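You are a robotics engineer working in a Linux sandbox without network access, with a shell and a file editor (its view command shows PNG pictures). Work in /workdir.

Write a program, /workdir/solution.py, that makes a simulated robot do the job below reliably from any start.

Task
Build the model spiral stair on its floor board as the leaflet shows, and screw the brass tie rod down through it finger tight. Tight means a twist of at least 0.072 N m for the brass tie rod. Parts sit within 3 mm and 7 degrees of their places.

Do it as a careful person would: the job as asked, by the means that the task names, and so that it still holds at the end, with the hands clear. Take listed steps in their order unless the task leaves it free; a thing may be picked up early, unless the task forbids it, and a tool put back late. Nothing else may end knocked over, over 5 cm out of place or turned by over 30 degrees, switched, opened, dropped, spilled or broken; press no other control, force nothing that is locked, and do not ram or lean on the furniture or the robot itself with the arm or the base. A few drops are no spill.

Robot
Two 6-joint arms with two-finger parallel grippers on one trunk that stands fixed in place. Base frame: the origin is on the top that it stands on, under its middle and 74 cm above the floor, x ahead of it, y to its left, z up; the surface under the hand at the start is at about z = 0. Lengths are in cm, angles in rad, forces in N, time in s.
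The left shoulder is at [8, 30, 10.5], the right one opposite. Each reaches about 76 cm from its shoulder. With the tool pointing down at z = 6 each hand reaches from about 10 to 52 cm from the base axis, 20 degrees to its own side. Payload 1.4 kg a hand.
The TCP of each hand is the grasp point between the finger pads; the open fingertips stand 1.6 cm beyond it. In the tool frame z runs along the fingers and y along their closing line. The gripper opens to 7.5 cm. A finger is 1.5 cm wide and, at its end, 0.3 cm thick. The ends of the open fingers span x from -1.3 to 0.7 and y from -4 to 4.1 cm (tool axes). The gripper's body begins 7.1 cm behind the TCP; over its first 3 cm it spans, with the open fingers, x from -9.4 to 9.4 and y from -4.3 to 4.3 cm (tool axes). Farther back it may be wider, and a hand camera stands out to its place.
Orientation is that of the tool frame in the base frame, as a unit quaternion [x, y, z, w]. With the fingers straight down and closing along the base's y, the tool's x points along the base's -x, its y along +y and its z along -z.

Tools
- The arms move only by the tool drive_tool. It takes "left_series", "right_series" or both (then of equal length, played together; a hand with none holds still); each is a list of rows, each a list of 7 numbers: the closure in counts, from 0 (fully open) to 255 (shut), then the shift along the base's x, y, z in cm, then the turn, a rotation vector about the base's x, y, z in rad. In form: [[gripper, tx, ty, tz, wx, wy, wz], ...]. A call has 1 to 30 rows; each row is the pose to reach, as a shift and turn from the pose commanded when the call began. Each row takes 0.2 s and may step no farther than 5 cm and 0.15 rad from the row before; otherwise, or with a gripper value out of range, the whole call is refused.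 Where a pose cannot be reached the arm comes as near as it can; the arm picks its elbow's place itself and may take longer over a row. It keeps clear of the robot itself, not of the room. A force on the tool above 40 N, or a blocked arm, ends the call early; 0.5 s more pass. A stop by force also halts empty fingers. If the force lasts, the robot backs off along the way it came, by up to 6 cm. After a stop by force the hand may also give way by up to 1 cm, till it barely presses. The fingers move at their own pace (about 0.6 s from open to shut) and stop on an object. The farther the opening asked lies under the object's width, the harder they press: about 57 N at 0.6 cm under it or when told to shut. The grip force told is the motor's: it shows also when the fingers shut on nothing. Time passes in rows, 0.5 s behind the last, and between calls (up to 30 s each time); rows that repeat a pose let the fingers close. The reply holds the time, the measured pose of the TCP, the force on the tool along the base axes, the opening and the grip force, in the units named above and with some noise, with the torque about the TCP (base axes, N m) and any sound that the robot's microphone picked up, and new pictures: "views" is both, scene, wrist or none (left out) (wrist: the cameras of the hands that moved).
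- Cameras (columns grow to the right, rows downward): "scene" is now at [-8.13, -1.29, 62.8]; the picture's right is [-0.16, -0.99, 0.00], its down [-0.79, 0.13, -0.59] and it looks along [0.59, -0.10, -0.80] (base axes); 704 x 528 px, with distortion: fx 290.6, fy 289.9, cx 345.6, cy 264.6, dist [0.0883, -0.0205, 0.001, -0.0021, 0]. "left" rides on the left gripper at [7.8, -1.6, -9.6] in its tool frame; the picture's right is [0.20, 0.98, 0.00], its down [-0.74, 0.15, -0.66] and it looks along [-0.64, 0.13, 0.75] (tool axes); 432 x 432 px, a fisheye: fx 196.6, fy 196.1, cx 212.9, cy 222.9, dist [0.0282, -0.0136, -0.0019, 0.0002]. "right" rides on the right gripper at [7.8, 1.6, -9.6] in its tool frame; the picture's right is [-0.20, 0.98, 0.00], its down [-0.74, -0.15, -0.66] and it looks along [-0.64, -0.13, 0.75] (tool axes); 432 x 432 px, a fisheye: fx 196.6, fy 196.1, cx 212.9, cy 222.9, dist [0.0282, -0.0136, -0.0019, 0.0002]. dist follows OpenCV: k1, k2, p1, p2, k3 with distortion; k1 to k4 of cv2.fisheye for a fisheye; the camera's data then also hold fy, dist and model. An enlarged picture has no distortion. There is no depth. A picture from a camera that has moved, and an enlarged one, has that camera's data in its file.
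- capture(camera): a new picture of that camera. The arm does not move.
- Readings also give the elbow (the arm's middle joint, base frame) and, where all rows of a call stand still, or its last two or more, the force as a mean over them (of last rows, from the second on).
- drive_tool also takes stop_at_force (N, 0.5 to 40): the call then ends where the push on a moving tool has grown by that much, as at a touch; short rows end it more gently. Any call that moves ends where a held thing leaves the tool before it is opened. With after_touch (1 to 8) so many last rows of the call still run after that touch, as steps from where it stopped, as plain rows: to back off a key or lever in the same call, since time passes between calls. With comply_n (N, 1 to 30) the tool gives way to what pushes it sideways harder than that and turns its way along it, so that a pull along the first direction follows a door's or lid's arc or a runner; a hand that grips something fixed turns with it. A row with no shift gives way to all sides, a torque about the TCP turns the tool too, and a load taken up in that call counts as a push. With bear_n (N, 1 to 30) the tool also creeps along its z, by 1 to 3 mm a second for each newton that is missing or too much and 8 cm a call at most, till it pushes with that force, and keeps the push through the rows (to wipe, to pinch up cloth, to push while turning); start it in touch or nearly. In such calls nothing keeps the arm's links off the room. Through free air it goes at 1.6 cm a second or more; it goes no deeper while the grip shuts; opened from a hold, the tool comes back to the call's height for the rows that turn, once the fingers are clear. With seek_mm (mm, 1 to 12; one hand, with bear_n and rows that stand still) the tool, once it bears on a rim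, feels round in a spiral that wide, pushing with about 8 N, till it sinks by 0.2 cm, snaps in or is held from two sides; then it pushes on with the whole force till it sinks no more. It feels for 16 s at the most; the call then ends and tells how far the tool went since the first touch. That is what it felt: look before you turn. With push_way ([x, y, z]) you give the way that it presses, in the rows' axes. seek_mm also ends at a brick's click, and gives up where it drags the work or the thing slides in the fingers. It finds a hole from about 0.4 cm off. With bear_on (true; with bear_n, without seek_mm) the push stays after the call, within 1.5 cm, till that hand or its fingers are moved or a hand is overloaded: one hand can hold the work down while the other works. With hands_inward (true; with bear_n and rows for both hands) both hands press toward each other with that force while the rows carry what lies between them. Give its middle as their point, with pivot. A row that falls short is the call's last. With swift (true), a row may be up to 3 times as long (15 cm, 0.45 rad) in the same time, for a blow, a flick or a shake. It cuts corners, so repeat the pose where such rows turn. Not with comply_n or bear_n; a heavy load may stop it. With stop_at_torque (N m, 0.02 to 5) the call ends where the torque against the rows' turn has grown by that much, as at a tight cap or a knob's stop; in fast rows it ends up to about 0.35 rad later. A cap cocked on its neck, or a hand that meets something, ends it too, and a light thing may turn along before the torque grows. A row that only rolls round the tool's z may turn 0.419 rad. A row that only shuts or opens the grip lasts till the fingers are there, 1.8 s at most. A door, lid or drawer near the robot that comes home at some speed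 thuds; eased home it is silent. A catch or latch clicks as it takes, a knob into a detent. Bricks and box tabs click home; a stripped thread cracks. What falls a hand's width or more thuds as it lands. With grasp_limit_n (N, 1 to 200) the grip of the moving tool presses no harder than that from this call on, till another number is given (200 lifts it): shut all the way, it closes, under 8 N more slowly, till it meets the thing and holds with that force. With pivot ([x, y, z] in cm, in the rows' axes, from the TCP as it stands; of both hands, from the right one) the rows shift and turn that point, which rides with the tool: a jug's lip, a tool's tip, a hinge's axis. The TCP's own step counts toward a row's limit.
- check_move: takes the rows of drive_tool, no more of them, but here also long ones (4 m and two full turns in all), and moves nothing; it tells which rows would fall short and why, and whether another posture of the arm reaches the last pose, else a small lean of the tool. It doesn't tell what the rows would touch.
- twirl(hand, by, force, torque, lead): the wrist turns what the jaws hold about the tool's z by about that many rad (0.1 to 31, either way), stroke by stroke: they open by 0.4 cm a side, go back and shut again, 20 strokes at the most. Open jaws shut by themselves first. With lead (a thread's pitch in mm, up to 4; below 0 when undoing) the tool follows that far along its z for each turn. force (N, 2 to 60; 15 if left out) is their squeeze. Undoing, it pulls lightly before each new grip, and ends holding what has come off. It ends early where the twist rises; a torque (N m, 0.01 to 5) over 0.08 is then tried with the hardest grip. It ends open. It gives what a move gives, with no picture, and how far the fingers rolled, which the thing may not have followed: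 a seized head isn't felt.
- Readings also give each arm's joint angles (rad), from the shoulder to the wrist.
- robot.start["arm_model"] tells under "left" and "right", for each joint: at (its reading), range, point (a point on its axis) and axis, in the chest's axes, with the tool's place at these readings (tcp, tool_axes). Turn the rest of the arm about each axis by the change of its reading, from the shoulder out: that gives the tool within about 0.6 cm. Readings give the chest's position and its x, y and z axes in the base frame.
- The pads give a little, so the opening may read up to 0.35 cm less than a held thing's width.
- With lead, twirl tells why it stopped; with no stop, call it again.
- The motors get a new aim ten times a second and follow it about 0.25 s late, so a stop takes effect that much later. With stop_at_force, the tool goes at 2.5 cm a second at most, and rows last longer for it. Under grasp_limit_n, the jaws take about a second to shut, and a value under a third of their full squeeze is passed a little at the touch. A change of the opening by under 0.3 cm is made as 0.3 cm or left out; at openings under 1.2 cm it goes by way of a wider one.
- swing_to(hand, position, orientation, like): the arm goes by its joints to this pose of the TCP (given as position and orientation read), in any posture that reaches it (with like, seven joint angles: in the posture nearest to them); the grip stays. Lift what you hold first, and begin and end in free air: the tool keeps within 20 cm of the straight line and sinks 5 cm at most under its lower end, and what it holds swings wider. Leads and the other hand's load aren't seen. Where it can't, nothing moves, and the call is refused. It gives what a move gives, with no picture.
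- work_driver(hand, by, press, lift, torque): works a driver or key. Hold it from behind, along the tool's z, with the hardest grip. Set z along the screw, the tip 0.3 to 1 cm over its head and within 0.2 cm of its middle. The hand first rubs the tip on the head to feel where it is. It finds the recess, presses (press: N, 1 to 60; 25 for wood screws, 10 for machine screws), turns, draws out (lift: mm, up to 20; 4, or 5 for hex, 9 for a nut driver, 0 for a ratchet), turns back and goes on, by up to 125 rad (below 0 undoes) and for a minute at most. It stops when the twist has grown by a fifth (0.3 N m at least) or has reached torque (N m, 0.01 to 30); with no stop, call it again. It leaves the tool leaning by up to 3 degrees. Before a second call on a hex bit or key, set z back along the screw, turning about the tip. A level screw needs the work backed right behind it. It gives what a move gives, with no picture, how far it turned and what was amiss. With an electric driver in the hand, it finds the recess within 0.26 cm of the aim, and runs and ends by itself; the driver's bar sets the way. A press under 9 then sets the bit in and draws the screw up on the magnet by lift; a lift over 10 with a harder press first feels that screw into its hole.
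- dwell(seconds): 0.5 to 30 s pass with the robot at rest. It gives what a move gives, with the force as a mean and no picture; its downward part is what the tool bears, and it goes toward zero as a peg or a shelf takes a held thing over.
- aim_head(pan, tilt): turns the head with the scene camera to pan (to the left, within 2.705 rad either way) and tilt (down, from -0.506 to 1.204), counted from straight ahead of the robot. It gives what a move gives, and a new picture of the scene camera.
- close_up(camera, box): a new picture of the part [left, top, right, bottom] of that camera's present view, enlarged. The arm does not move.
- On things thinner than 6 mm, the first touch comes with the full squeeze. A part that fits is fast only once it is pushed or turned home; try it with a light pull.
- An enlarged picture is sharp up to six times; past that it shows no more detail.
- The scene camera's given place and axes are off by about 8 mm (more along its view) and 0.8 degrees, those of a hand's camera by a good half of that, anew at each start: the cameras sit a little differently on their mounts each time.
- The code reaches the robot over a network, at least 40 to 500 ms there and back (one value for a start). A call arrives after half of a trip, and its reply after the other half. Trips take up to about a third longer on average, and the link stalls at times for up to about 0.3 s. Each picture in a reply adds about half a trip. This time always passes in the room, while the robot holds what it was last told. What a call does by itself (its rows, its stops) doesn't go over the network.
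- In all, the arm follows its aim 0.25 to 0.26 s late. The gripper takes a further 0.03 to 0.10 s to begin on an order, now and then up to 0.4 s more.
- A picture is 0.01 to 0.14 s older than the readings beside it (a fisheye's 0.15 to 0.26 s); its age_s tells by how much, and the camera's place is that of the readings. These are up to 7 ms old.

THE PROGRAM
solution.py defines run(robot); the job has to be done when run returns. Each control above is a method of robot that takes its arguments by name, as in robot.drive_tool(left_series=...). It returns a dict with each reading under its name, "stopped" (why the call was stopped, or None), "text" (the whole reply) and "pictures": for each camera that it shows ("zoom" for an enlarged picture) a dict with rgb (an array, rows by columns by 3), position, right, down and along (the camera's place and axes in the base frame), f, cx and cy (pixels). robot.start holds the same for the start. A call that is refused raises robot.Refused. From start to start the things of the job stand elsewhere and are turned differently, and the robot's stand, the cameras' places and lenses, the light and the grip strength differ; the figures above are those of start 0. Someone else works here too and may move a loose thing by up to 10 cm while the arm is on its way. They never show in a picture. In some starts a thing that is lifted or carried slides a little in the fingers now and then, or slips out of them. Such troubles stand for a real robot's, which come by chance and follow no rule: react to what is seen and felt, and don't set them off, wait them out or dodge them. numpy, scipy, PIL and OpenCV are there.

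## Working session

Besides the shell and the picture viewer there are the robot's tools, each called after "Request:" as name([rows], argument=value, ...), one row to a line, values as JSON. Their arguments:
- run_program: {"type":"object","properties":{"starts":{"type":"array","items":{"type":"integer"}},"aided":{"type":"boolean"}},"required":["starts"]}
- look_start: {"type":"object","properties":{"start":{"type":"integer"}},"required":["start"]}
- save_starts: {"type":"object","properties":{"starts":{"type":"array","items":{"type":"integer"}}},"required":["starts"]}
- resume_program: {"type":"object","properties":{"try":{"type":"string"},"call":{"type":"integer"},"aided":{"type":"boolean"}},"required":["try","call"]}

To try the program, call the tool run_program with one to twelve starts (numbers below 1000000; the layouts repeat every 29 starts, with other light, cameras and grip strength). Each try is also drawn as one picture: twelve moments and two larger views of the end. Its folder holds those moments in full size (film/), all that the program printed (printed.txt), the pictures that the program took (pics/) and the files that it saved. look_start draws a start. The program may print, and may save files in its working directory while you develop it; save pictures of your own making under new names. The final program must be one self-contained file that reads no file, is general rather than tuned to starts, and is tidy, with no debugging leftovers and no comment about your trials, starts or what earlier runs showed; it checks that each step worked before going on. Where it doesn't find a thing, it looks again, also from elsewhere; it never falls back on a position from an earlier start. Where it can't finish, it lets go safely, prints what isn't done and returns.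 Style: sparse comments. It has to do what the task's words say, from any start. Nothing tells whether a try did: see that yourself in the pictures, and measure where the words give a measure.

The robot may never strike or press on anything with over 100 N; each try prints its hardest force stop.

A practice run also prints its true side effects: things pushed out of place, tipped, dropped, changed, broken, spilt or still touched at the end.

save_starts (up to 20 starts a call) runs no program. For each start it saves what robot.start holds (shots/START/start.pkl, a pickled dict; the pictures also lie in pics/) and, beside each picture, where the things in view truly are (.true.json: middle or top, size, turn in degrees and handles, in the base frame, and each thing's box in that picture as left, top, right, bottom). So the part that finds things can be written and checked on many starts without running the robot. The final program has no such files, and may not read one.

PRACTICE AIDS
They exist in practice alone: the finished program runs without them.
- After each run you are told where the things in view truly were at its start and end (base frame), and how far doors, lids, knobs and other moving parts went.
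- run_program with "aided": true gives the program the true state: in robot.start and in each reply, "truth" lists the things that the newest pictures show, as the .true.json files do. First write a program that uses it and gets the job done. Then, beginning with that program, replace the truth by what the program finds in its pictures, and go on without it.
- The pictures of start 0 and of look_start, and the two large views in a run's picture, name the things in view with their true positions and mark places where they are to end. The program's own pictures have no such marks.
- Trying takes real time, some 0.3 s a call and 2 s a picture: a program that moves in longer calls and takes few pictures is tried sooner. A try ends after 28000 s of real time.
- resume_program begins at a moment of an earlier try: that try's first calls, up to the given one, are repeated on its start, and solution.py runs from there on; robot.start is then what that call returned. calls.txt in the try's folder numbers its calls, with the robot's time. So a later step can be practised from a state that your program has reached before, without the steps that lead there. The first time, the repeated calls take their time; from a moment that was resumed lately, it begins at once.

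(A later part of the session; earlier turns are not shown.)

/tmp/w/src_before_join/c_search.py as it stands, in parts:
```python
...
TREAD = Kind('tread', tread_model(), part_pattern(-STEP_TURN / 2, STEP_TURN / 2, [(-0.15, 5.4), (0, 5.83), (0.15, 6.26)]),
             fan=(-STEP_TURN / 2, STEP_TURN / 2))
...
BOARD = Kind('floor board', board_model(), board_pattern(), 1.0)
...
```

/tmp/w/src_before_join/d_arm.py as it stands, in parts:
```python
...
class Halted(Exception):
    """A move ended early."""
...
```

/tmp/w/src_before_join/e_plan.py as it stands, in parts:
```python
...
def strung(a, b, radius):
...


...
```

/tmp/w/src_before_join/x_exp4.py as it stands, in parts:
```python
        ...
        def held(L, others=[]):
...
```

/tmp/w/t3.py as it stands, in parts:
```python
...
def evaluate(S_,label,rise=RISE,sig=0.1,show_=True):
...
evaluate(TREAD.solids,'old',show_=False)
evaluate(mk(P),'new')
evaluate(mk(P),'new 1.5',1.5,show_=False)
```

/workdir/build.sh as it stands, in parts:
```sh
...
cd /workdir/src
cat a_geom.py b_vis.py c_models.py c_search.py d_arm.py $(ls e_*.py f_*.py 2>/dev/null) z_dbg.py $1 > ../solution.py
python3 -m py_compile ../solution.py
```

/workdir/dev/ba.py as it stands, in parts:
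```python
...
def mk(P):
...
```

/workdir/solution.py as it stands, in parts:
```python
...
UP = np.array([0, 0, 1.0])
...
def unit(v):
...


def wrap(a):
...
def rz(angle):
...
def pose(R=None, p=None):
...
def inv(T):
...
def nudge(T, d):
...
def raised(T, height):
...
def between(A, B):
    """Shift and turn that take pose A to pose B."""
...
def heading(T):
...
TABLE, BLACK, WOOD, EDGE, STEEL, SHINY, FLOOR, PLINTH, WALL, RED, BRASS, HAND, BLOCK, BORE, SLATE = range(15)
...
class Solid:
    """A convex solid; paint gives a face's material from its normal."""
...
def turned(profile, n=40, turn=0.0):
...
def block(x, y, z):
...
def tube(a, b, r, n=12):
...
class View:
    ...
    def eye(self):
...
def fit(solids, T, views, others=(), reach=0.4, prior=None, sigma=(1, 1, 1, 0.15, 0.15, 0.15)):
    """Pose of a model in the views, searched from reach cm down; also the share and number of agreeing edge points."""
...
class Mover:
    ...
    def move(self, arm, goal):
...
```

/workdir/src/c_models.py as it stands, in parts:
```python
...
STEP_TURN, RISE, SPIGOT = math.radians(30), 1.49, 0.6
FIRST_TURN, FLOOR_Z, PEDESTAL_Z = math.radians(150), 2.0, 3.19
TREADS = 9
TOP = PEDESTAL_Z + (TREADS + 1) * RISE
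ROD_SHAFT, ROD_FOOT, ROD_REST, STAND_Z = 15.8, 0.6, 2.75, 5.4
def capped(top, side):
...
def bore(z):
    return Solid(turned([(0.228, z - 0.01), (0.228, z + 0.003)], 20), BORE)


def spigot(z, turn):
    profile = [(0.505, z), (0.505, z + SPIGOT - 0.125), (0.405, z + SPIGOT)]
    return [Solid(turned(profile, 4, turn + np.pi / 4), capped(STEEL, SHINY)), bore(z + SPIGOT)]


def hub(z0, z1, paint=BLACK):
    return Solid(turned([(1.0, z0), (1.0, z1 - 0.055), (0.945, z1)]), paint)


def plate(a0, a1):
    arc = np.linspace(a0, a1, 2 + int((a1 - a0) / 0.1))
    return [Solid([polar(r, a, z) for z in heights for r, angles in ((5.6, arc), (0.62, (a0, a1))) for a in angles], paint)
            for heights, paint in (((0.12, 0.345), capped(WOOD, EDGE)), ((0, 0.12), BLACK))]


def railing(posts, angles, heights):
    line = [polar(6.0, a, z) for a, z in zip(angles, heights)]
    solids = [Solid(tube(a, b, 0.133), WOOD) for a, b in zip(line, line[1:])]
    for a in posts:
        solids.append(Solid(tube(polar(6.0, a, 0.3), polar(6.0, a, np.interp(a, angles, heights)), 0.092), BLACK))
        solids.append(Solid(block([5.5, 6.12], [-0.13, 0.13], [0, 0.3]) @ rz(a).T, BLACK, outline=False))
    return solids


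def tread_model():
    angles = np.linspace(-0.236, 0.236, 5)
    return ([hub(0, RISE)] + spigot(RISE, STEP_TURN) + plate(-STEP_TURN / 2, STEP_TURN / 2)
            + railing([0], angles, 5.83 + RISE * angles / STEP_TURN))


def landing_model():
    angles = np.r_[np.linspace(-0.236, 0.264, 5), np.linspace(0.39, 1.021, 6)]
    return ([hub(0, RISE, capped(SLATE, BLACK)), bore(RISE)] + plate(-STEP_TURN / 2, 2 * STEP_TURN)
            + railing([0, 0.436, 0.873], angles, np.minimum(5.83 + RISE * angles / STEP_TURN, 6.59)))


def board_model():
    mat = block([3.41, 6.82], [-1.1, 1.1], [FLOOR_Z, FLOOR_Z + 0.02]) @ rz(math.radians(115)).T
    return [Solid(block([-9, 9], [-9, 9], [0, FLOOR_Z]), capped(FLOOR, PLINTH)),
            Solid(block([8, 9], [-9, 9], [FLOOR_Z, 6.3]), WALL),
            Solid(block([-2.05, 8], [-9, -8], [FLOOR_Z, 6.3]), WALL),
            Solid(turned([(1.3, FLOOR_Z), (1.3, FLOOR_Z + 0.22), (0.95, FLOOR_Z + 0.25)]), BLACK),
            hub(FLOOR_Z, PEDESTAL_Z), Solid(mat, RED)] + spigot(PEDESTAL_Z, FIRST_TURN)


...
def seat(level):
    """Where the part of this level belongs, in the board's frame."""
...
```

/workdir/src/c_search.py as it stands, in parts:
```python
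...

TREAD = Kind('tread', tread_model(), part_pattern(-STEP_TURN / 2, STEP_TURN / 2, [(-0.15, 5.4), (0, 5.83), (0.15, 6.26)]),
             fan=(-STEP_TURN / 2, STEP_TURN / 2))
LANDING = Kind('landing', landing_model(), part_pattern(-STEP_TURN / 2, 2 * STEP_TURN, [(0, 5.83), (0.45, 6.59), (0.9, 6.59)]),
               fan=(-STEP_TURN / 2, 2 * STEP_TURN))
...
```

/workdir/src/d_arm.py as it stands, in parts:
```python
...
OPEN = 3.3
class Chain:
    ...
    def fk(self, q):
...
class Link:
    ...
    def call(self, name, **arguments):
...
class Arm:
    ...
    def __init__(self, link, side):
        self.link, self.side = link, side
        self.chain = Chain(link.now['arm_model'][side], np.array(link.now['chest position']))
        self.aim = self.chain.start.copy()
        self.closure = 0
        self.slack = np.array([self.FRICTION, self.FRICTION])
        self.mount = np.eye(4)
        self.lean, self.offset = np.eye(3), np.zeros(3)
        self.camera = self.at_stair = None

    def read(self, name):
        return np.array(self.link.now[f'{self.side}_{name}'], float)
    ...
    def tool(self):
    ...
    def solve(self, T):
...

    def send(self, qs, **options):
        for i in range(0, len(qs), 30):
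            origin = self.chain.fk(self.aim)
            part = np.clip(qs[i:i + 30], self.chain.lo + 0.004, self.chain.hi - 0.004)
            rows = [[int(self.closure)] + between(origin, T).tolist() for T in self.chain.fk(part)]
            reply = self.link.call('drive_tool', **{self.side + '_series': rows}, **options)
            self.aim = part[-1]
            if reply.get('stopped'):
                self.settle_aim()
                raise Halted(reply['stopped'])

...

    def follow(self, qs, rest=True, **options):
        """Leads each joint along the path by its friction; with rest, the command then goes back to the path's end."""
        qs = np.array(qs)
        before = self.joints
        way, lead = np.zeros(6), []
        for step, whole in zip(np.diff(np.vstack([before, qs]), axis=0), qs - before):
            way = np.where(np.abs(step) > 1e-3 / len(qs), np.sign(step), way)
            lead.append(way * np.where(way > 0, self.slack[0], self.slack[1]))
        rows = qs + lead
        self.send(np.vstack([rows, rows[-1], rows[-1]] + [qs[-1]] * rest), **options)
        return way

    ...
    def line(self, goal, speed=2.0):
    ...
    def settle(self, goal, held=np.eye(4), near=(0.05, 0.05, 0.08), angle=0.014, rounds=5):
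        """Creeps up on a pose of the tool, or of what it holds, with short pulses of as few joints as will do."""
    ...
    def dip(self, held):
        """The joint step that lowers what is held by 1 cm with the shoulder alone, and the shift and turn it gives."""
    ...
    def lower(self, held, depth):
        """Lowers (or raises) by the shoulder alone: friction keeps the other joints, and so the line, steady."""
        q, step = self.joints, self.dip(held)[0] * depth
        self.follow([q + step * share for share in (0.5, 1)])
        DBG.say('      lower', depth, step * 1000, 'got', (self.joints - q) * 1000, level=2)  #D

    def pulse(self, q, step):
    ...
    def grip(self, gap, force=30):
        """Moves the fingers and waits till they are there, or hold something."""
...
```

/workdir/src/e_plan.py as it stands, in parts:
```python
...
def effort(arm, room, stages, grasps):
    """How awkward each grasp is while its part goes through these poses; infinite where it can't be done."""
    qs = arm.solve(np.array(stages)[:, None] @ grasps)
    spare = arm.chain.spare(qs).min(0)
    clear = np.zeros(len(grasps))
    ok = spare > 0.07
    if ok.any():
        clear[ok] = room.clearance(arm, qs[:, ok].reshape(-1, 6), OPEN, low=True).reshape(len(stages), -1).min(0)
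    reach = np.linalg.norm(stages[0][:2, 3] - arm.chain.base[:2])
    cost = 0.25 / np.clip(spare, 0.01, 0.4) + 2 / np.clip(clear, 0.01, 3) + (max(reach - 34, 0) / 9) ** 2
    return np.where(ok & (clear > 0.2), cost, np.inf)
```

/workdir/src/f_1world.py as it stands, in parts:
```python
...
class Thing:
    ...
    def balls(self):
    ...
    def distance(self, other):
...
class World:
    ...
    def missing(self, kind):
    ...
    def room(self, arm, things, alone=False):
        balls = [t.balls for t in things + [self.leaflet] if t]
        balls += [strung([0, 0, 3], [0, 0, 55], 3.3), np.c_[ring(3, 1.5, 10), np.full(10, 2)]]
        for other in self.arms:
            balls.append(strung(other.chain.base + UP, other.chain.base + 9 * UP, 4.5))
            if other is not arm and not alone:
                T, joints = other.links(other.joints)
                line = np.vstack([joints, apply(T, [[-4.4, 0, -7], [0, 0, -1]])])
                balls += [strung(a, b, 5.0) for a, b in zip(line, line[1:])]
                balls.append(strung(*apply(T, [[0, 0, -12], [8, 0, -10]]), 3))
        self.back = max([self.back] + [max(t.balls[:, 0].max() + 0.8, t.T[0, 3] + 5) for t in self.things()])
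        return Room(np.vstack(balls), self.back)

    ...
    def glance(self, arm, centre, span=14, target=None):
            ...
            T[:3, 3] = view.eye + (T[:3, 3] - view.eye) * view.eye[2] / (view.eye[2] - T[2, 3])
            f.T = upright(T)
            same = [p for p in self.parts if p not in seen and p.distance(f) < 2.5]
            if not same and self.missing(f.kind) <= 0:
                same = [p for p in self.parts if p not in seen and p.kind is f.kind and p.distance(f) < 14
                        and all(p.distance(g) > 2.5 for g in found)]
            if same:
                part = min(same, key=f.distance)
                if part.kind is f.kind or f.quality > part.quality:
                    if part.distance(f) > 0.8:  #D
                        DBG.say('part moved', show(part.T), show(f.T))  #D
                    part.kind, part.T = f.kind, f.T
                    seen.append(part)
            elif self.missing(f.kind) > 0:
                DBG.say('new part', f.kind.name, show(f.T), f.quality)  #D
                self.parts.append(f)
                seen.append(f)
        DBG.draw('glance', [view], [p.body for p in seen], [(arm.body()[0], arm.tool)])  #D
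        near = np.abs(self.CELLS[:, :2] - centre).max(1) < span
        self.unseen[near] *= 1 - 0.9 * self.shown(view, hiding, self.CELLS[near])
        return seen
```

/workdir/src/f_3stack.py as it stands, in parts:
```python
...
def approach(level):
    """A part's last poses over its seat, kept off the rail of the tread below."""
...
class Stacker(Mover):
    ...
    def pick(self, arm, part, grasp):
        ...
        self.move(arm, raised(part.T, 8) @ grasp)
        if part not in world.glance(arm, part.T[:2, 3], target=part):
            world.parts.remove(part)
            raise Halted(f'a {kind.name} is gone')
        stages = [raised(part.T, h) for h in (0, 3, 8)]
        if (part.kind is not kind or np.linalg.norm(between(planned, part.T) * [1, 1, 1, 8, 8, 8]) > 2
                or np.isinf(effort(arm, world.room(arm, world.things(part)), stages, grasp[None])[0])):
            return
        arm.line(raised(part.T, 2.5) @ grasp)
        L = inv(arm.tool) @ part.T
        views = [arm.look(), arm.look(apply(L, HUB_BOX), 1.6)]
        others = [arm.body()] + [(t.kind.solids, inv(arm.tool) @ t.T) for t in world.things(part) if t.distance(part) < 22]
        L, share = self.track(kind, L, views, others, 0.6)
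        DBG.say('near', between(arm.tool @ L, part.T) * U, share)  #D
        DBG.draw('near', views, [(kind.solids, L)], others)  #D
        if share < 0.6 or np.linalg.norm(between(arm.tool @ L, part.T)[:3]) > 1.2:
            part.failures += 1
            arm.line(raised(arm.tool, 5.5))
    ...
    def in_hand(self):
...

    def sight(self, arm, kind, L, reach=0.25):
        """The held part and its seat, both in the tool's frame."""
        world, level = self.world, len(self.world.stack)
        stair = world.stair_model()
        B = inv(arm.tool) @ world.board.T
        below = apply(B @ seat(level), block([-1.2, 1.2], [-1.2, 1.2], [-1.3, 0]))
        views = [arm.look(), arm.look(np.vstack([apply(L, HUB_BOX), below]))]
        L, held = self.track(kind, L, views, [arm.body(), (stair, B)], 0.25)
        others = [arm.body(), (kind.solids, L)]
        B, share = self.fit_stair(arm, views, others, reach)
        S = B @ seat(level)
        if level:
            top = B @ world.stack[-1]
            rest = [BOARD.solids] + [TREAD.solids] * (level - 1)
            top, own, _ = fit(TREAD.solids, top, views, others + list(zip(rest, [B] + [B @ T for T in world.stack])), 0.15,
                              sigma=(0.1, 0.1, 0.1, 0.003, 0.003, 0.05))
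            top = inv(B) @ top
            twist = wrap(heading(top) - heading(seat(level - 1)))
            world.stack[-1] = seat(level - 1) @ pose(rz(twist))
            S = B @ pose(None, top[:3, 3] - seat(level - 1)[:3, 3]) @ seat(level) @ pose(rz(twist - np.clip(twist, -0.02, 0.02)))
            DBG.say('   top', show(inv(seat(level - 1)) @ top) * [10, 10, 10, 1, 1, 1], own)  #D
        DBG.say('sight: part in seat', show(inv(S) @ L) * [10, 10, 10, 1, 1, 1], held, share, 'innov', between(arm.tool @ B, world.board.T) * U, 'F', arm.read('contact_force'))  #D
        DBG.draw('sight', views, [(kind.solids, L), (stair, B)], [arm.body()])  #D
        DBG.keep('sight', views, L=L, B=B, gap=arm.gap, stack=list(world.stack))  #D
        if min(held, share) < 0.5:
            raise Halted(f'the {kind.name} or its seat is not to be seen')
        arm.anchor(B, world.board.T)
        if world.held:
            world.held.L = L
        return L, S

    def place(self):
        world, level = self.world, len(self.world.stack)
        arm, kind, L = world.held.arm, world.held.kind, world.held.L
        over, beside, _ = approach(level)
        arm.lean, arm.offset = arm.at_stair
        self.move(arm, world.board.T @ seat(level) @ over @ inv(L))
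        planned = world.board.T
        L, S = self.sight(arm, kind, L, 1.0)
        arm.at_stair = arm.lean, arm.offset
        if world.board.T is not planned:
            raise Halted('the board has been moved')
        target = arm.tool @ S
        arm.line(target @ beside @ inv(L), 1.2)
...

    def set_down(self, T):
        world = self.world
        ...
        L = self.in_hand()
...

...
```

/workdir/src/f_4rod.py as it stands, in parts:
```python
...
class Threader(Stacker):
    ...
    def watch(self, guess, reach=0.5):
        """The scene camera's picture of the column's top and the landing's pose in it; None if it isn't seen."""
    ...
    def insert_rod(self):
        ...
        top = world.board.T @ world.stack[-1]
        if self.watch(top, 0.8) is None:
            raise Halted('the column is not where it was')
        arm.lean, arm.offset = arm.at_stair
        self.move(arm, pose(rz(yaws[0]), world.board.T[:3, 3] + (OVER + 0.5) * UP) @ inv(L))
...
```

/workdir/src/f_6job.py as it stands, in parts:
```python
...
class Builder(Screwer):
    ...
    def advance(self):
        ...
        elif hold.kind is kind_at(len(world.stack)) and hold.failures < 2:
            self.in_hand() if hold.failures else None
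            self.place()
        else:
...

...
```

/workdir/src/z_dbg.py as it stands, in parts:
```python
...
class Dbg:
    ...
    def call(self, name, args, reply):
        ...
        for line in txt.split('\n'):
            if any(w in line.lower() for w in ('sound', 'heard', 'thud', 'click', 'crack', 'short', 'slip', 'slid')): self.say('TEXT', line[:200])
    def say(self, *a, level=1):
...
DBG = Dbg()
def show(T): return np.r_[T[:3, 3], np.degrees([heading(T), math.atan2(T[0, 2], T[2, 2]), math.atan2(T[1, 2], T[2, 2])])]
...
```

```bash
cd /workdir/src; cp -r /workdir/src /tmp/w/src_019; python3 - <<'EOF'
import re
def sub(f,a,b,n=1):
    s=open(f).read(); assert s.count(a)>=1,(f,a); assert n==0 or s.count(a)==n,(f,a,s.count(a)); open(f,'w').write(s.replace(a,b))
m='c_models.py'
sub(m,"TREADS = 9\n","TREADS, HUB = 9, 1.507\n")
sub(m,"[(0.228, z - 0.01), (0.228, z + 0.003)]","[(0.222, z - 0.01), (0.222, z + 0.003)]")
sub(m,"[(0.505, z), (0.505, z + SPIGOT - 0.125), (0.405, z + SPIGOT)]","[(0.503, z), (0.503, z + SPIGOT - 0.125), (0.396, z + SPIGOT)]")
sub(m,"[(1.0, z0), (1.0, z1 - 0.055), (0.945, z1)]","[(0.993, z0), (0.993, z1 - 0.055), (0.946, z1)]")
sub(m,"((5.6, arc), (0.62","((5.61, arc), (0.62")
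sub(m,"(0.12, 0.345)","(0.12, 0.34)")
sub(m,"tube(a, b, 0.133)","tube(a, b, 0.139, 20)")
sub(m,"heights)), 0.092)","heights)), 0.094, 20)")
sub(m,"([hub(0, RISE)] + spigot(RISE, STEP_TURN)","([hub(0, HUB)] + spigot(HUB, STEP_TURN)")
sub(m,"5.83 + RISE * angles / STEP_TURN))\n","5.785 + RISE * angles / STEP_TURN))\n")
sub(m,"np.linspace(0.39, 1.021, 6)","np.linspace(0.39, 1.01, 6)")
sub(m,"[hub(0, RISE, capped(SLATE, BLACK)), bore(RISE)]","[hub(0, HUB, capped(SLATE, BLACK)), bore(HUB)]")
sub(m,"np.minimum(5.83 + RISE * angles / STEP_TURN, 6.59)","np.minimum(5.785 + RISE * angles / STEP_TURN, 6.55)")
sub(m,"block([3.41, 6.82], [-1.1, 1.1], [FLOOR_Z, FLOOR_Z + 0.02]) @ rz(math.radians(115)).T","block([3.4, 6.77], [-1.08, 1.08], [FLOOR_Z, FLOOR_Z + 0.05]) @ rz(math.radians(115.4)).T")
sub(m,"block([-9, 9], [-9, 9], [0, FLOOR_Z])","block([-9, 9], [-8.98, 8.93], [0, FLOOR_Z])")
sub(m,"block([8, 9], [-9, 9], [FLOOR_Z, 6.3])","block([7.97, 9], [-9, 8.97], [FLOOR_Z, 6.27])")
sub(m,"block([-2.05, 8], [-9, -8], [FLOOR_Z, 6.3])","block([-2.03, 7.97], [-9, -7.95], [FLOOR_Z, 6.27])")
sub(m,"[(1.3, FLOOR_Z), (1.3, FLOOR_Z + 0.22)","[(1.285, FLOOR_Z), (1.285, FLOOR_Z + 0.22)")
sub(m,"hub(FLOOR_Z, PEDESTAL_Z), Solid(mat, RED)] + spigot(PEDESTAL_Z, FIRST_TURN)","hub(FLOOR_Z, PEDESTAL_Z + 0.015), Solid(mat, RED)] + spigot(PEDESTAL_Z + 0.015, FIRST_TURN)")
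sub('c_search.py',"[(-0.15, 5.4), (0, 5.83), (0.15, 6.26)]","[(-0.15, 5.36), (0, 5.79), (0.15, 6.21)]")
sub('c_search.py',"[(0, 5.83), (0.45, 6.59), (0.9, 6.59)]","[(0, 5.79), (0.45, 6.55), (0.9, 6.55)]")

d='d_arm.py'
sub(d,"        self.aim = self.chain.start.copy()\n","        self.aim, self.astray = self.chain.start.copy(), True\n")
s=open(d).read()
a=s.index("    def send(self"); b=s.index("    def follow(self")
s=s[:a]+'''    def rows(self, qs):
        origin = self.chain.fk(self.aim)
        return {self.side + '_series': [[int(self.closure)] + between(origin, T).tolist() for T in self.chain.fk(qs)]}

    def send(self, qs, **options):
        for i in range(0, len(qs), 30):
            part = np.clip(qs[i:i + 30], self.chain.lo + 0.004, self.chain.hi - 0.004)
            reply = self.link.call('drive_tool', **self.rows(part), **options)
            self.aim = part[-1]
            if reply.get('stopped') or 'out of reach' in reply['text']:
                self.aim, self.astray = self.joints, True
            if self.astray:
                self.reset_aim()
            if reply.get('stopped'):
                raise Halted(reply['stopped'])

    def reset_aim(self):
        """Rows count from the commanded pose, which a stop or a shortfall leaves unknown: commands it outright."""
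        q = np.clip(self.aim, self.chain.lo + 0.01, self.chain.hi - 0.01)
        T = self.chain.fk(q)
        with contextlib.suppress(self.link.robot.Refused):
            self.link.call('swing_to', hand=self.side, position=T[:3, 3].tolist(), like=np.insert(q, 2, 0).tolist(),
                           orientation=Rotation.from_matrix(T[:3, :3]).as_quat().tolist())
            self.aim, self.astray = q, False

    def allowed(self, goal):
        """Whether the robot would let the hand go straight there."""
        text = self.link.call('check_move', **self.rows(self.solve(goal[None])))['text']
        DBG.say('check', text[:160].replace('\\n', ' | '), level=2)  #D
        return 'short by' not in text

'''+s[b:]
sub_=s.replace('''        self.follow([q + step * share for share in (0.5, 1)])
        DBG.say('      lower', depth, step * 1000, 'got', (self.joints - q) * 1000, level=2)  #D
''','''        self.follow([q + step * share for share in (0.5, 1)])
        DBG.say('      lower', depth, step * 1000, 'got', (self.joints - q) * 1000, level=2)  #D
''')
s=s.replace("        self.camera = self.at_stair = None\n","        self.camera = self.at_stair = None\n        self.barred = []\n")
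open(d,'w').write(s)

e='e_plan.py'
sub(e,"    ok = spare > 0.07\n","    ok = spare > 0.07\n    for q in arm.barred:\n        ok &= np.abs(qs[0] - q).max(1) > 0.3\n")

w='f_1world.py'
sub(w,"            balls.append(strung(other.chain.base + UP, other.chain.base + 9 * UP, 4.5))\n",
"            balls.append(strung(other.chain.base + UP, other.chain.base + 9 * UP, 4.5))\n            balls += [strung(other.chain.base + [x, -8.5, 0], other.chain.base + [x, 8.5, 0], 1.9) for x in (-2, 2)]\n")
sub(w,'''                if part.kind is f.kind or f.quality > part.quality:
''','''                sure = f.quality > 1.5 and (part.distance(f) > 3 or np.linalg.norm(f.T[:3, 3] - view.eye) < 24)
                if (sure or part is target) and (part.kind is f.kind or f.quality > part.quality):
''')
sub(w,"            elif self.missing(f.kind) > 0:\n","            elif self.missing(f.kind) > 0 and f.quality > 1.4:\n")

k='f_3stack.py'
sub(k,'''        arm.line(raised(part.T, 2.5) @ grasp)
''','''        if not arm.allowed(raised(part.T, -0.2) @ grasp):
            arm.barred.append(arm.solve(part.T @ grasp))
            return
        arm.line(raised(part.T, 2.5) @ grasp)
''')
s=open(k).read()
a=s.index("        S = B @ seat(level)\n        if level:"); b=s.index("        DBG.say('sight: part in seat'")
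s=s[:a]+'''        S = self.local_seat(B, views, others)
'''+s[b:]
s=s.replace('''    def sight(self, arm, kind, L, reach=0.25):''','''    def local_seat(self, B, views, others):
        """The next seat, from the topmost part rather than from the board as a whole."""
        world, level = self.world, len(self.world.stack)
        if level == 0:
            foot = fit(BOARD.solids[-4:], B, views, others + [(BOARD.solids[:-4], B)], 0.15, sigma=[0.05] * 3 + [1e-4] * 3)[0]
            return foot @ seat(0)
        below = [(BOARD.solids, B)] + [(TREAD.solids, B @ T) for T in world.stack[:-1]]
        top = inv(B) @ fit(TREAD.solids, B @ world.stack[-1], views, others + below, 0.15, sigma=(0.1, 0.1, 0.1, 0.003, 0.003, 0.05))[0]
        twist = wrap(heading(top) - heading(seat(level - 1)))
        world.stack[-1] = seat(level - 1) @ pose(rz(twist))
        DBG.say('   top', show(inv(seat(level - 1)) @ top) * [10, 10, 10, 1, 1, 1])  #D
        return B @ pose(None, top[:3, 3] - seat(level - 1)[:3, 3]) @ seat(level) @ pose(rz(twist - np.clip(twist, -0.02, 0.02)))

    def sight(self, arm, kind, L, reach=0.25):''')
a=s.index("    def place(self):"); b=s.index("    def set_down(self")
s=s[:a]+'''    def poise(self, L, target, aside):
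        """Brings the held part to where lowering it leads onto the spigot, or that far aside of it."""
        arm, kind = self.world.held.arm, self.world.held.kind
        for _ in range(5):
            poised = nudge(raised(target, SPIGOT - 0.05), np.r_[aside, 0, 0, 0] - 0.35 * arm.dip(L)[1])
            if np.linalg.norm(between(arm.tool @ L, poised)[:3]) > 0.6:
                arm.line(raised(poised, 0.1) @ inv(L), 1.2)
            arm.settle(poised, L, (0.05, 0.05, 0.13))
            L, S = self.sight(arm, kind, L)
            target = arm.tool @ S
            miss = between(target, arm.tool @ L)
            miss += arm.dip(L)[1] * (miss[2] - SPIGOT + 0.05) - np.r_[aside, 0, 0, 0]
            if np.linalg.norm(miss[:2]) < 0.08 and np.abs(miss[3:]).max() < 0.035:
                break
        return L, target, np.linalg.norm(miss[:2]) < 0.2 and np.abs(miss[3:]).max() < 0.06

    def descend(self, L, target):
        """Lowers the held part while it goes down and stays on its line."""
        arm = self.world.held.arm
        miss = between(target, arm.tool @ L)
        for _ in range(4):
            arm.lower(L, min(miss[2], 0.6))
            before, miss = miss, between(target, arm.tool @ L)
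            if miss[2] < 0.1 or before[2] - miss[2] < 0.04 or np.linalg.norm(miss[:2]) > 0.3:
                return

    def place(self):
        world, level = self.world, len(self.world.stack)
        arm, kind, L = world.held.arm, world.held.kind, world.held.L
        over, beside, _ = approach(level)
        arm.lean, arm.offset = arm.at_stair
        self.move(arm, world.board.T @ seat(level) @ over @ inv(L))
        planned = world.board.T
        L, S = self.sight(arm, kind, L, 1.0)
        arm.at_stair = arm.lean, arm.offset
        if world.board.T is not planned:
            raise Halted('the board has been moved')
        target = arm.tool @ S
        arm.line(target @ beside @ inv(L), 1.2)
        # The camera judges depth less well than width, so further tries go along its line of sight.
        along = unit(arm.tool[:3, :3] @ (L[:3, 3] - arm.camera.eye) * [1, 1, 0])
        for shift in (0, -0.07, 0.07, 0, -0.14, 0.14):
            L, target, ready = self.poise(L, target, shift * along)
            if not ready:
                continue
            self.descend(L, target)
            L, S = self.sight(arm, kind, L)
            target, height = arm.tool @ S, (inv(S) @ L)[2, 3]
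            if height < 0.22:
                break
            arm.lower(L, height - SPIGOT - 0.3)
        else:
            raise Halted(f'the {kind.name} will not go onto its seat')
        arm.grip(OPEN)
        world.held = None
        L, S = self.sight(arm, kind, L)
        miss = between(np.eye(4), inv(S) @ L)
        twist = wrap(heading(inv(seat(level)) @ inv(world.board.T) @ arm.tool @ L))
        if np.linalg.norm(miss[:3]) > 0.25 or np.abs(miss[3:]).max() > 0.1:
            raise Halted(f'the {kind.name} does not sit')
        world.stack.append(seat(level) @ pose(rz(twist)))
        DBG.say('SEATED', level, np.degrees(twist))  #D
        arm.line(raised(arm.tool, 3))

'''+s[b:]
open(k,'w').write(s)
sub(m,"            hub(FLOOR_Z, PEDESTAL_Z + 0.015), Solid(mat, RED)] + spigot","            hub(FLOOR_Z, PEDESTAL_Z + 0.015)] + spigot")
sub(m,"            Solid(turned([(1.285, FLOOR_Z)","            Solid(mat, RED),\n            Solid(turned([(1.285, FLOOR_Z)")
r='f_4rod.py'
sub(r,'''        if self.watch(top, 0.8) is None:
            raise Halted('the column is not where it was')
        arm.lean''','''        arm.lean''')
j='f_6job.py'
sub(j,"            self.in_hand() if hold.failures else None\n","            if hold.failures:\n                self.in_hand()\n")
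sub('z_dbg.py',"('sound', 'heard', 'thud', 'click', 'crack', 'short', 'slip', 'slid')): self.say","('sound', 'heard', 'thud', 'click', 'crack', 'short', 'slip', 'slid')) and name != 'check_move': self.say")
EOF
cd /workdir; ./build.sh x_full.py; python3 dev/undef.py solution.py | grep -v "unused local"; python3 - <<'EOF'
exec(open('/tmp/w/t3.py').read().replace("evaluate(mk(P),'new')","").replace("evaluate(mk(P),'new 1.5',1.5,show_=False)",""))
EOF
(while true; do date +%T; ps -eo pcpu,rss,args --sort=-pcpu | head -6 | cut -c1-110; free -m | sed -n 2p; sleep 120; done > /tmp/w/mon.txt 2>&1 &) ; sleep 1; cat /tmp/w/mon.txt
```

```text
unused globals ['Grasps', 'Resumed', 'load_state', 'os', 'run', 'slant']
unused methods []
old mean [ 0.28  0.08  0.    0.01 -0.06  0.45  0.13 -0.25] rms [0.44 0.27 0.36 0.2  0.29 0.7  0.5  0.53]
11:22:44
%CPU   RSS COMMAND
 0.2 13788 /process_api --firecracker-init --addr 0.0.0.0:2024 --max-ws-buffer-size 32768 --block-local-connec
 0.1     0 [kdamond.0]
 0.0     0 [kworker/0:0-events]
 0.0     0 [rcu_preempt]
Mem:            3984         452        3378          13         377        3532
```

```bash
cd /workdir; ls; wc -l src/*.py; cat build.sh; tail -5 /tmp/w/mon.txt
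```

```text
__pycache__
build.sh
dev
pics
runs
shots
solution.py
src
start0
   106 src/a_geom.py
   262 src/b_vis.py
   117 src/c_models.py
   107 src/c_search.py
   290 src/d_arm.py
   143 src/e_plan.py
   256 src/f_1world.py
   135 src/f_2moves.py
   280 src/f_3stack.py
   264 src/f_4rod.py
   137 src/f_5screw.py
    74 src/f_6job.py
    71 src/x_exp10.py
    68 src/x_exp11.py
    34 src/x_exp12.py
    80 src/x_exp4.py
    21 src/x_exp5.py
    15 src/x_exp6.py
    40 src/x_exp7.py
    25 src/x_exp8.py
    27 src/x_exp9.py
     5 src/x_full.py
    88 src/z_dbg.py
  2645 total
#!/bin/bash
# usage: build.sh [experiment file]
cd /workdir/src
cat a_geom.py b_vis.py c_models.py c_search.py d_arm.py $(ls e_*.py f_*.py 2>/dev/null) z_dbg.py $1 > ../solution.py
python3 -m py_compile ../solution.py
 0.2 13792 /process_api --firecracker-init --addr 0.0.0.0:2024 --max-ws-buffer-size 32768 --block-local-connec
 0.1     0 [kdamond.0]
 0.0     0 [kworker/0:0-events]
 0.0     0 [rcu_preempt]
Mem:            3984         268        3805          13          68        3716
```

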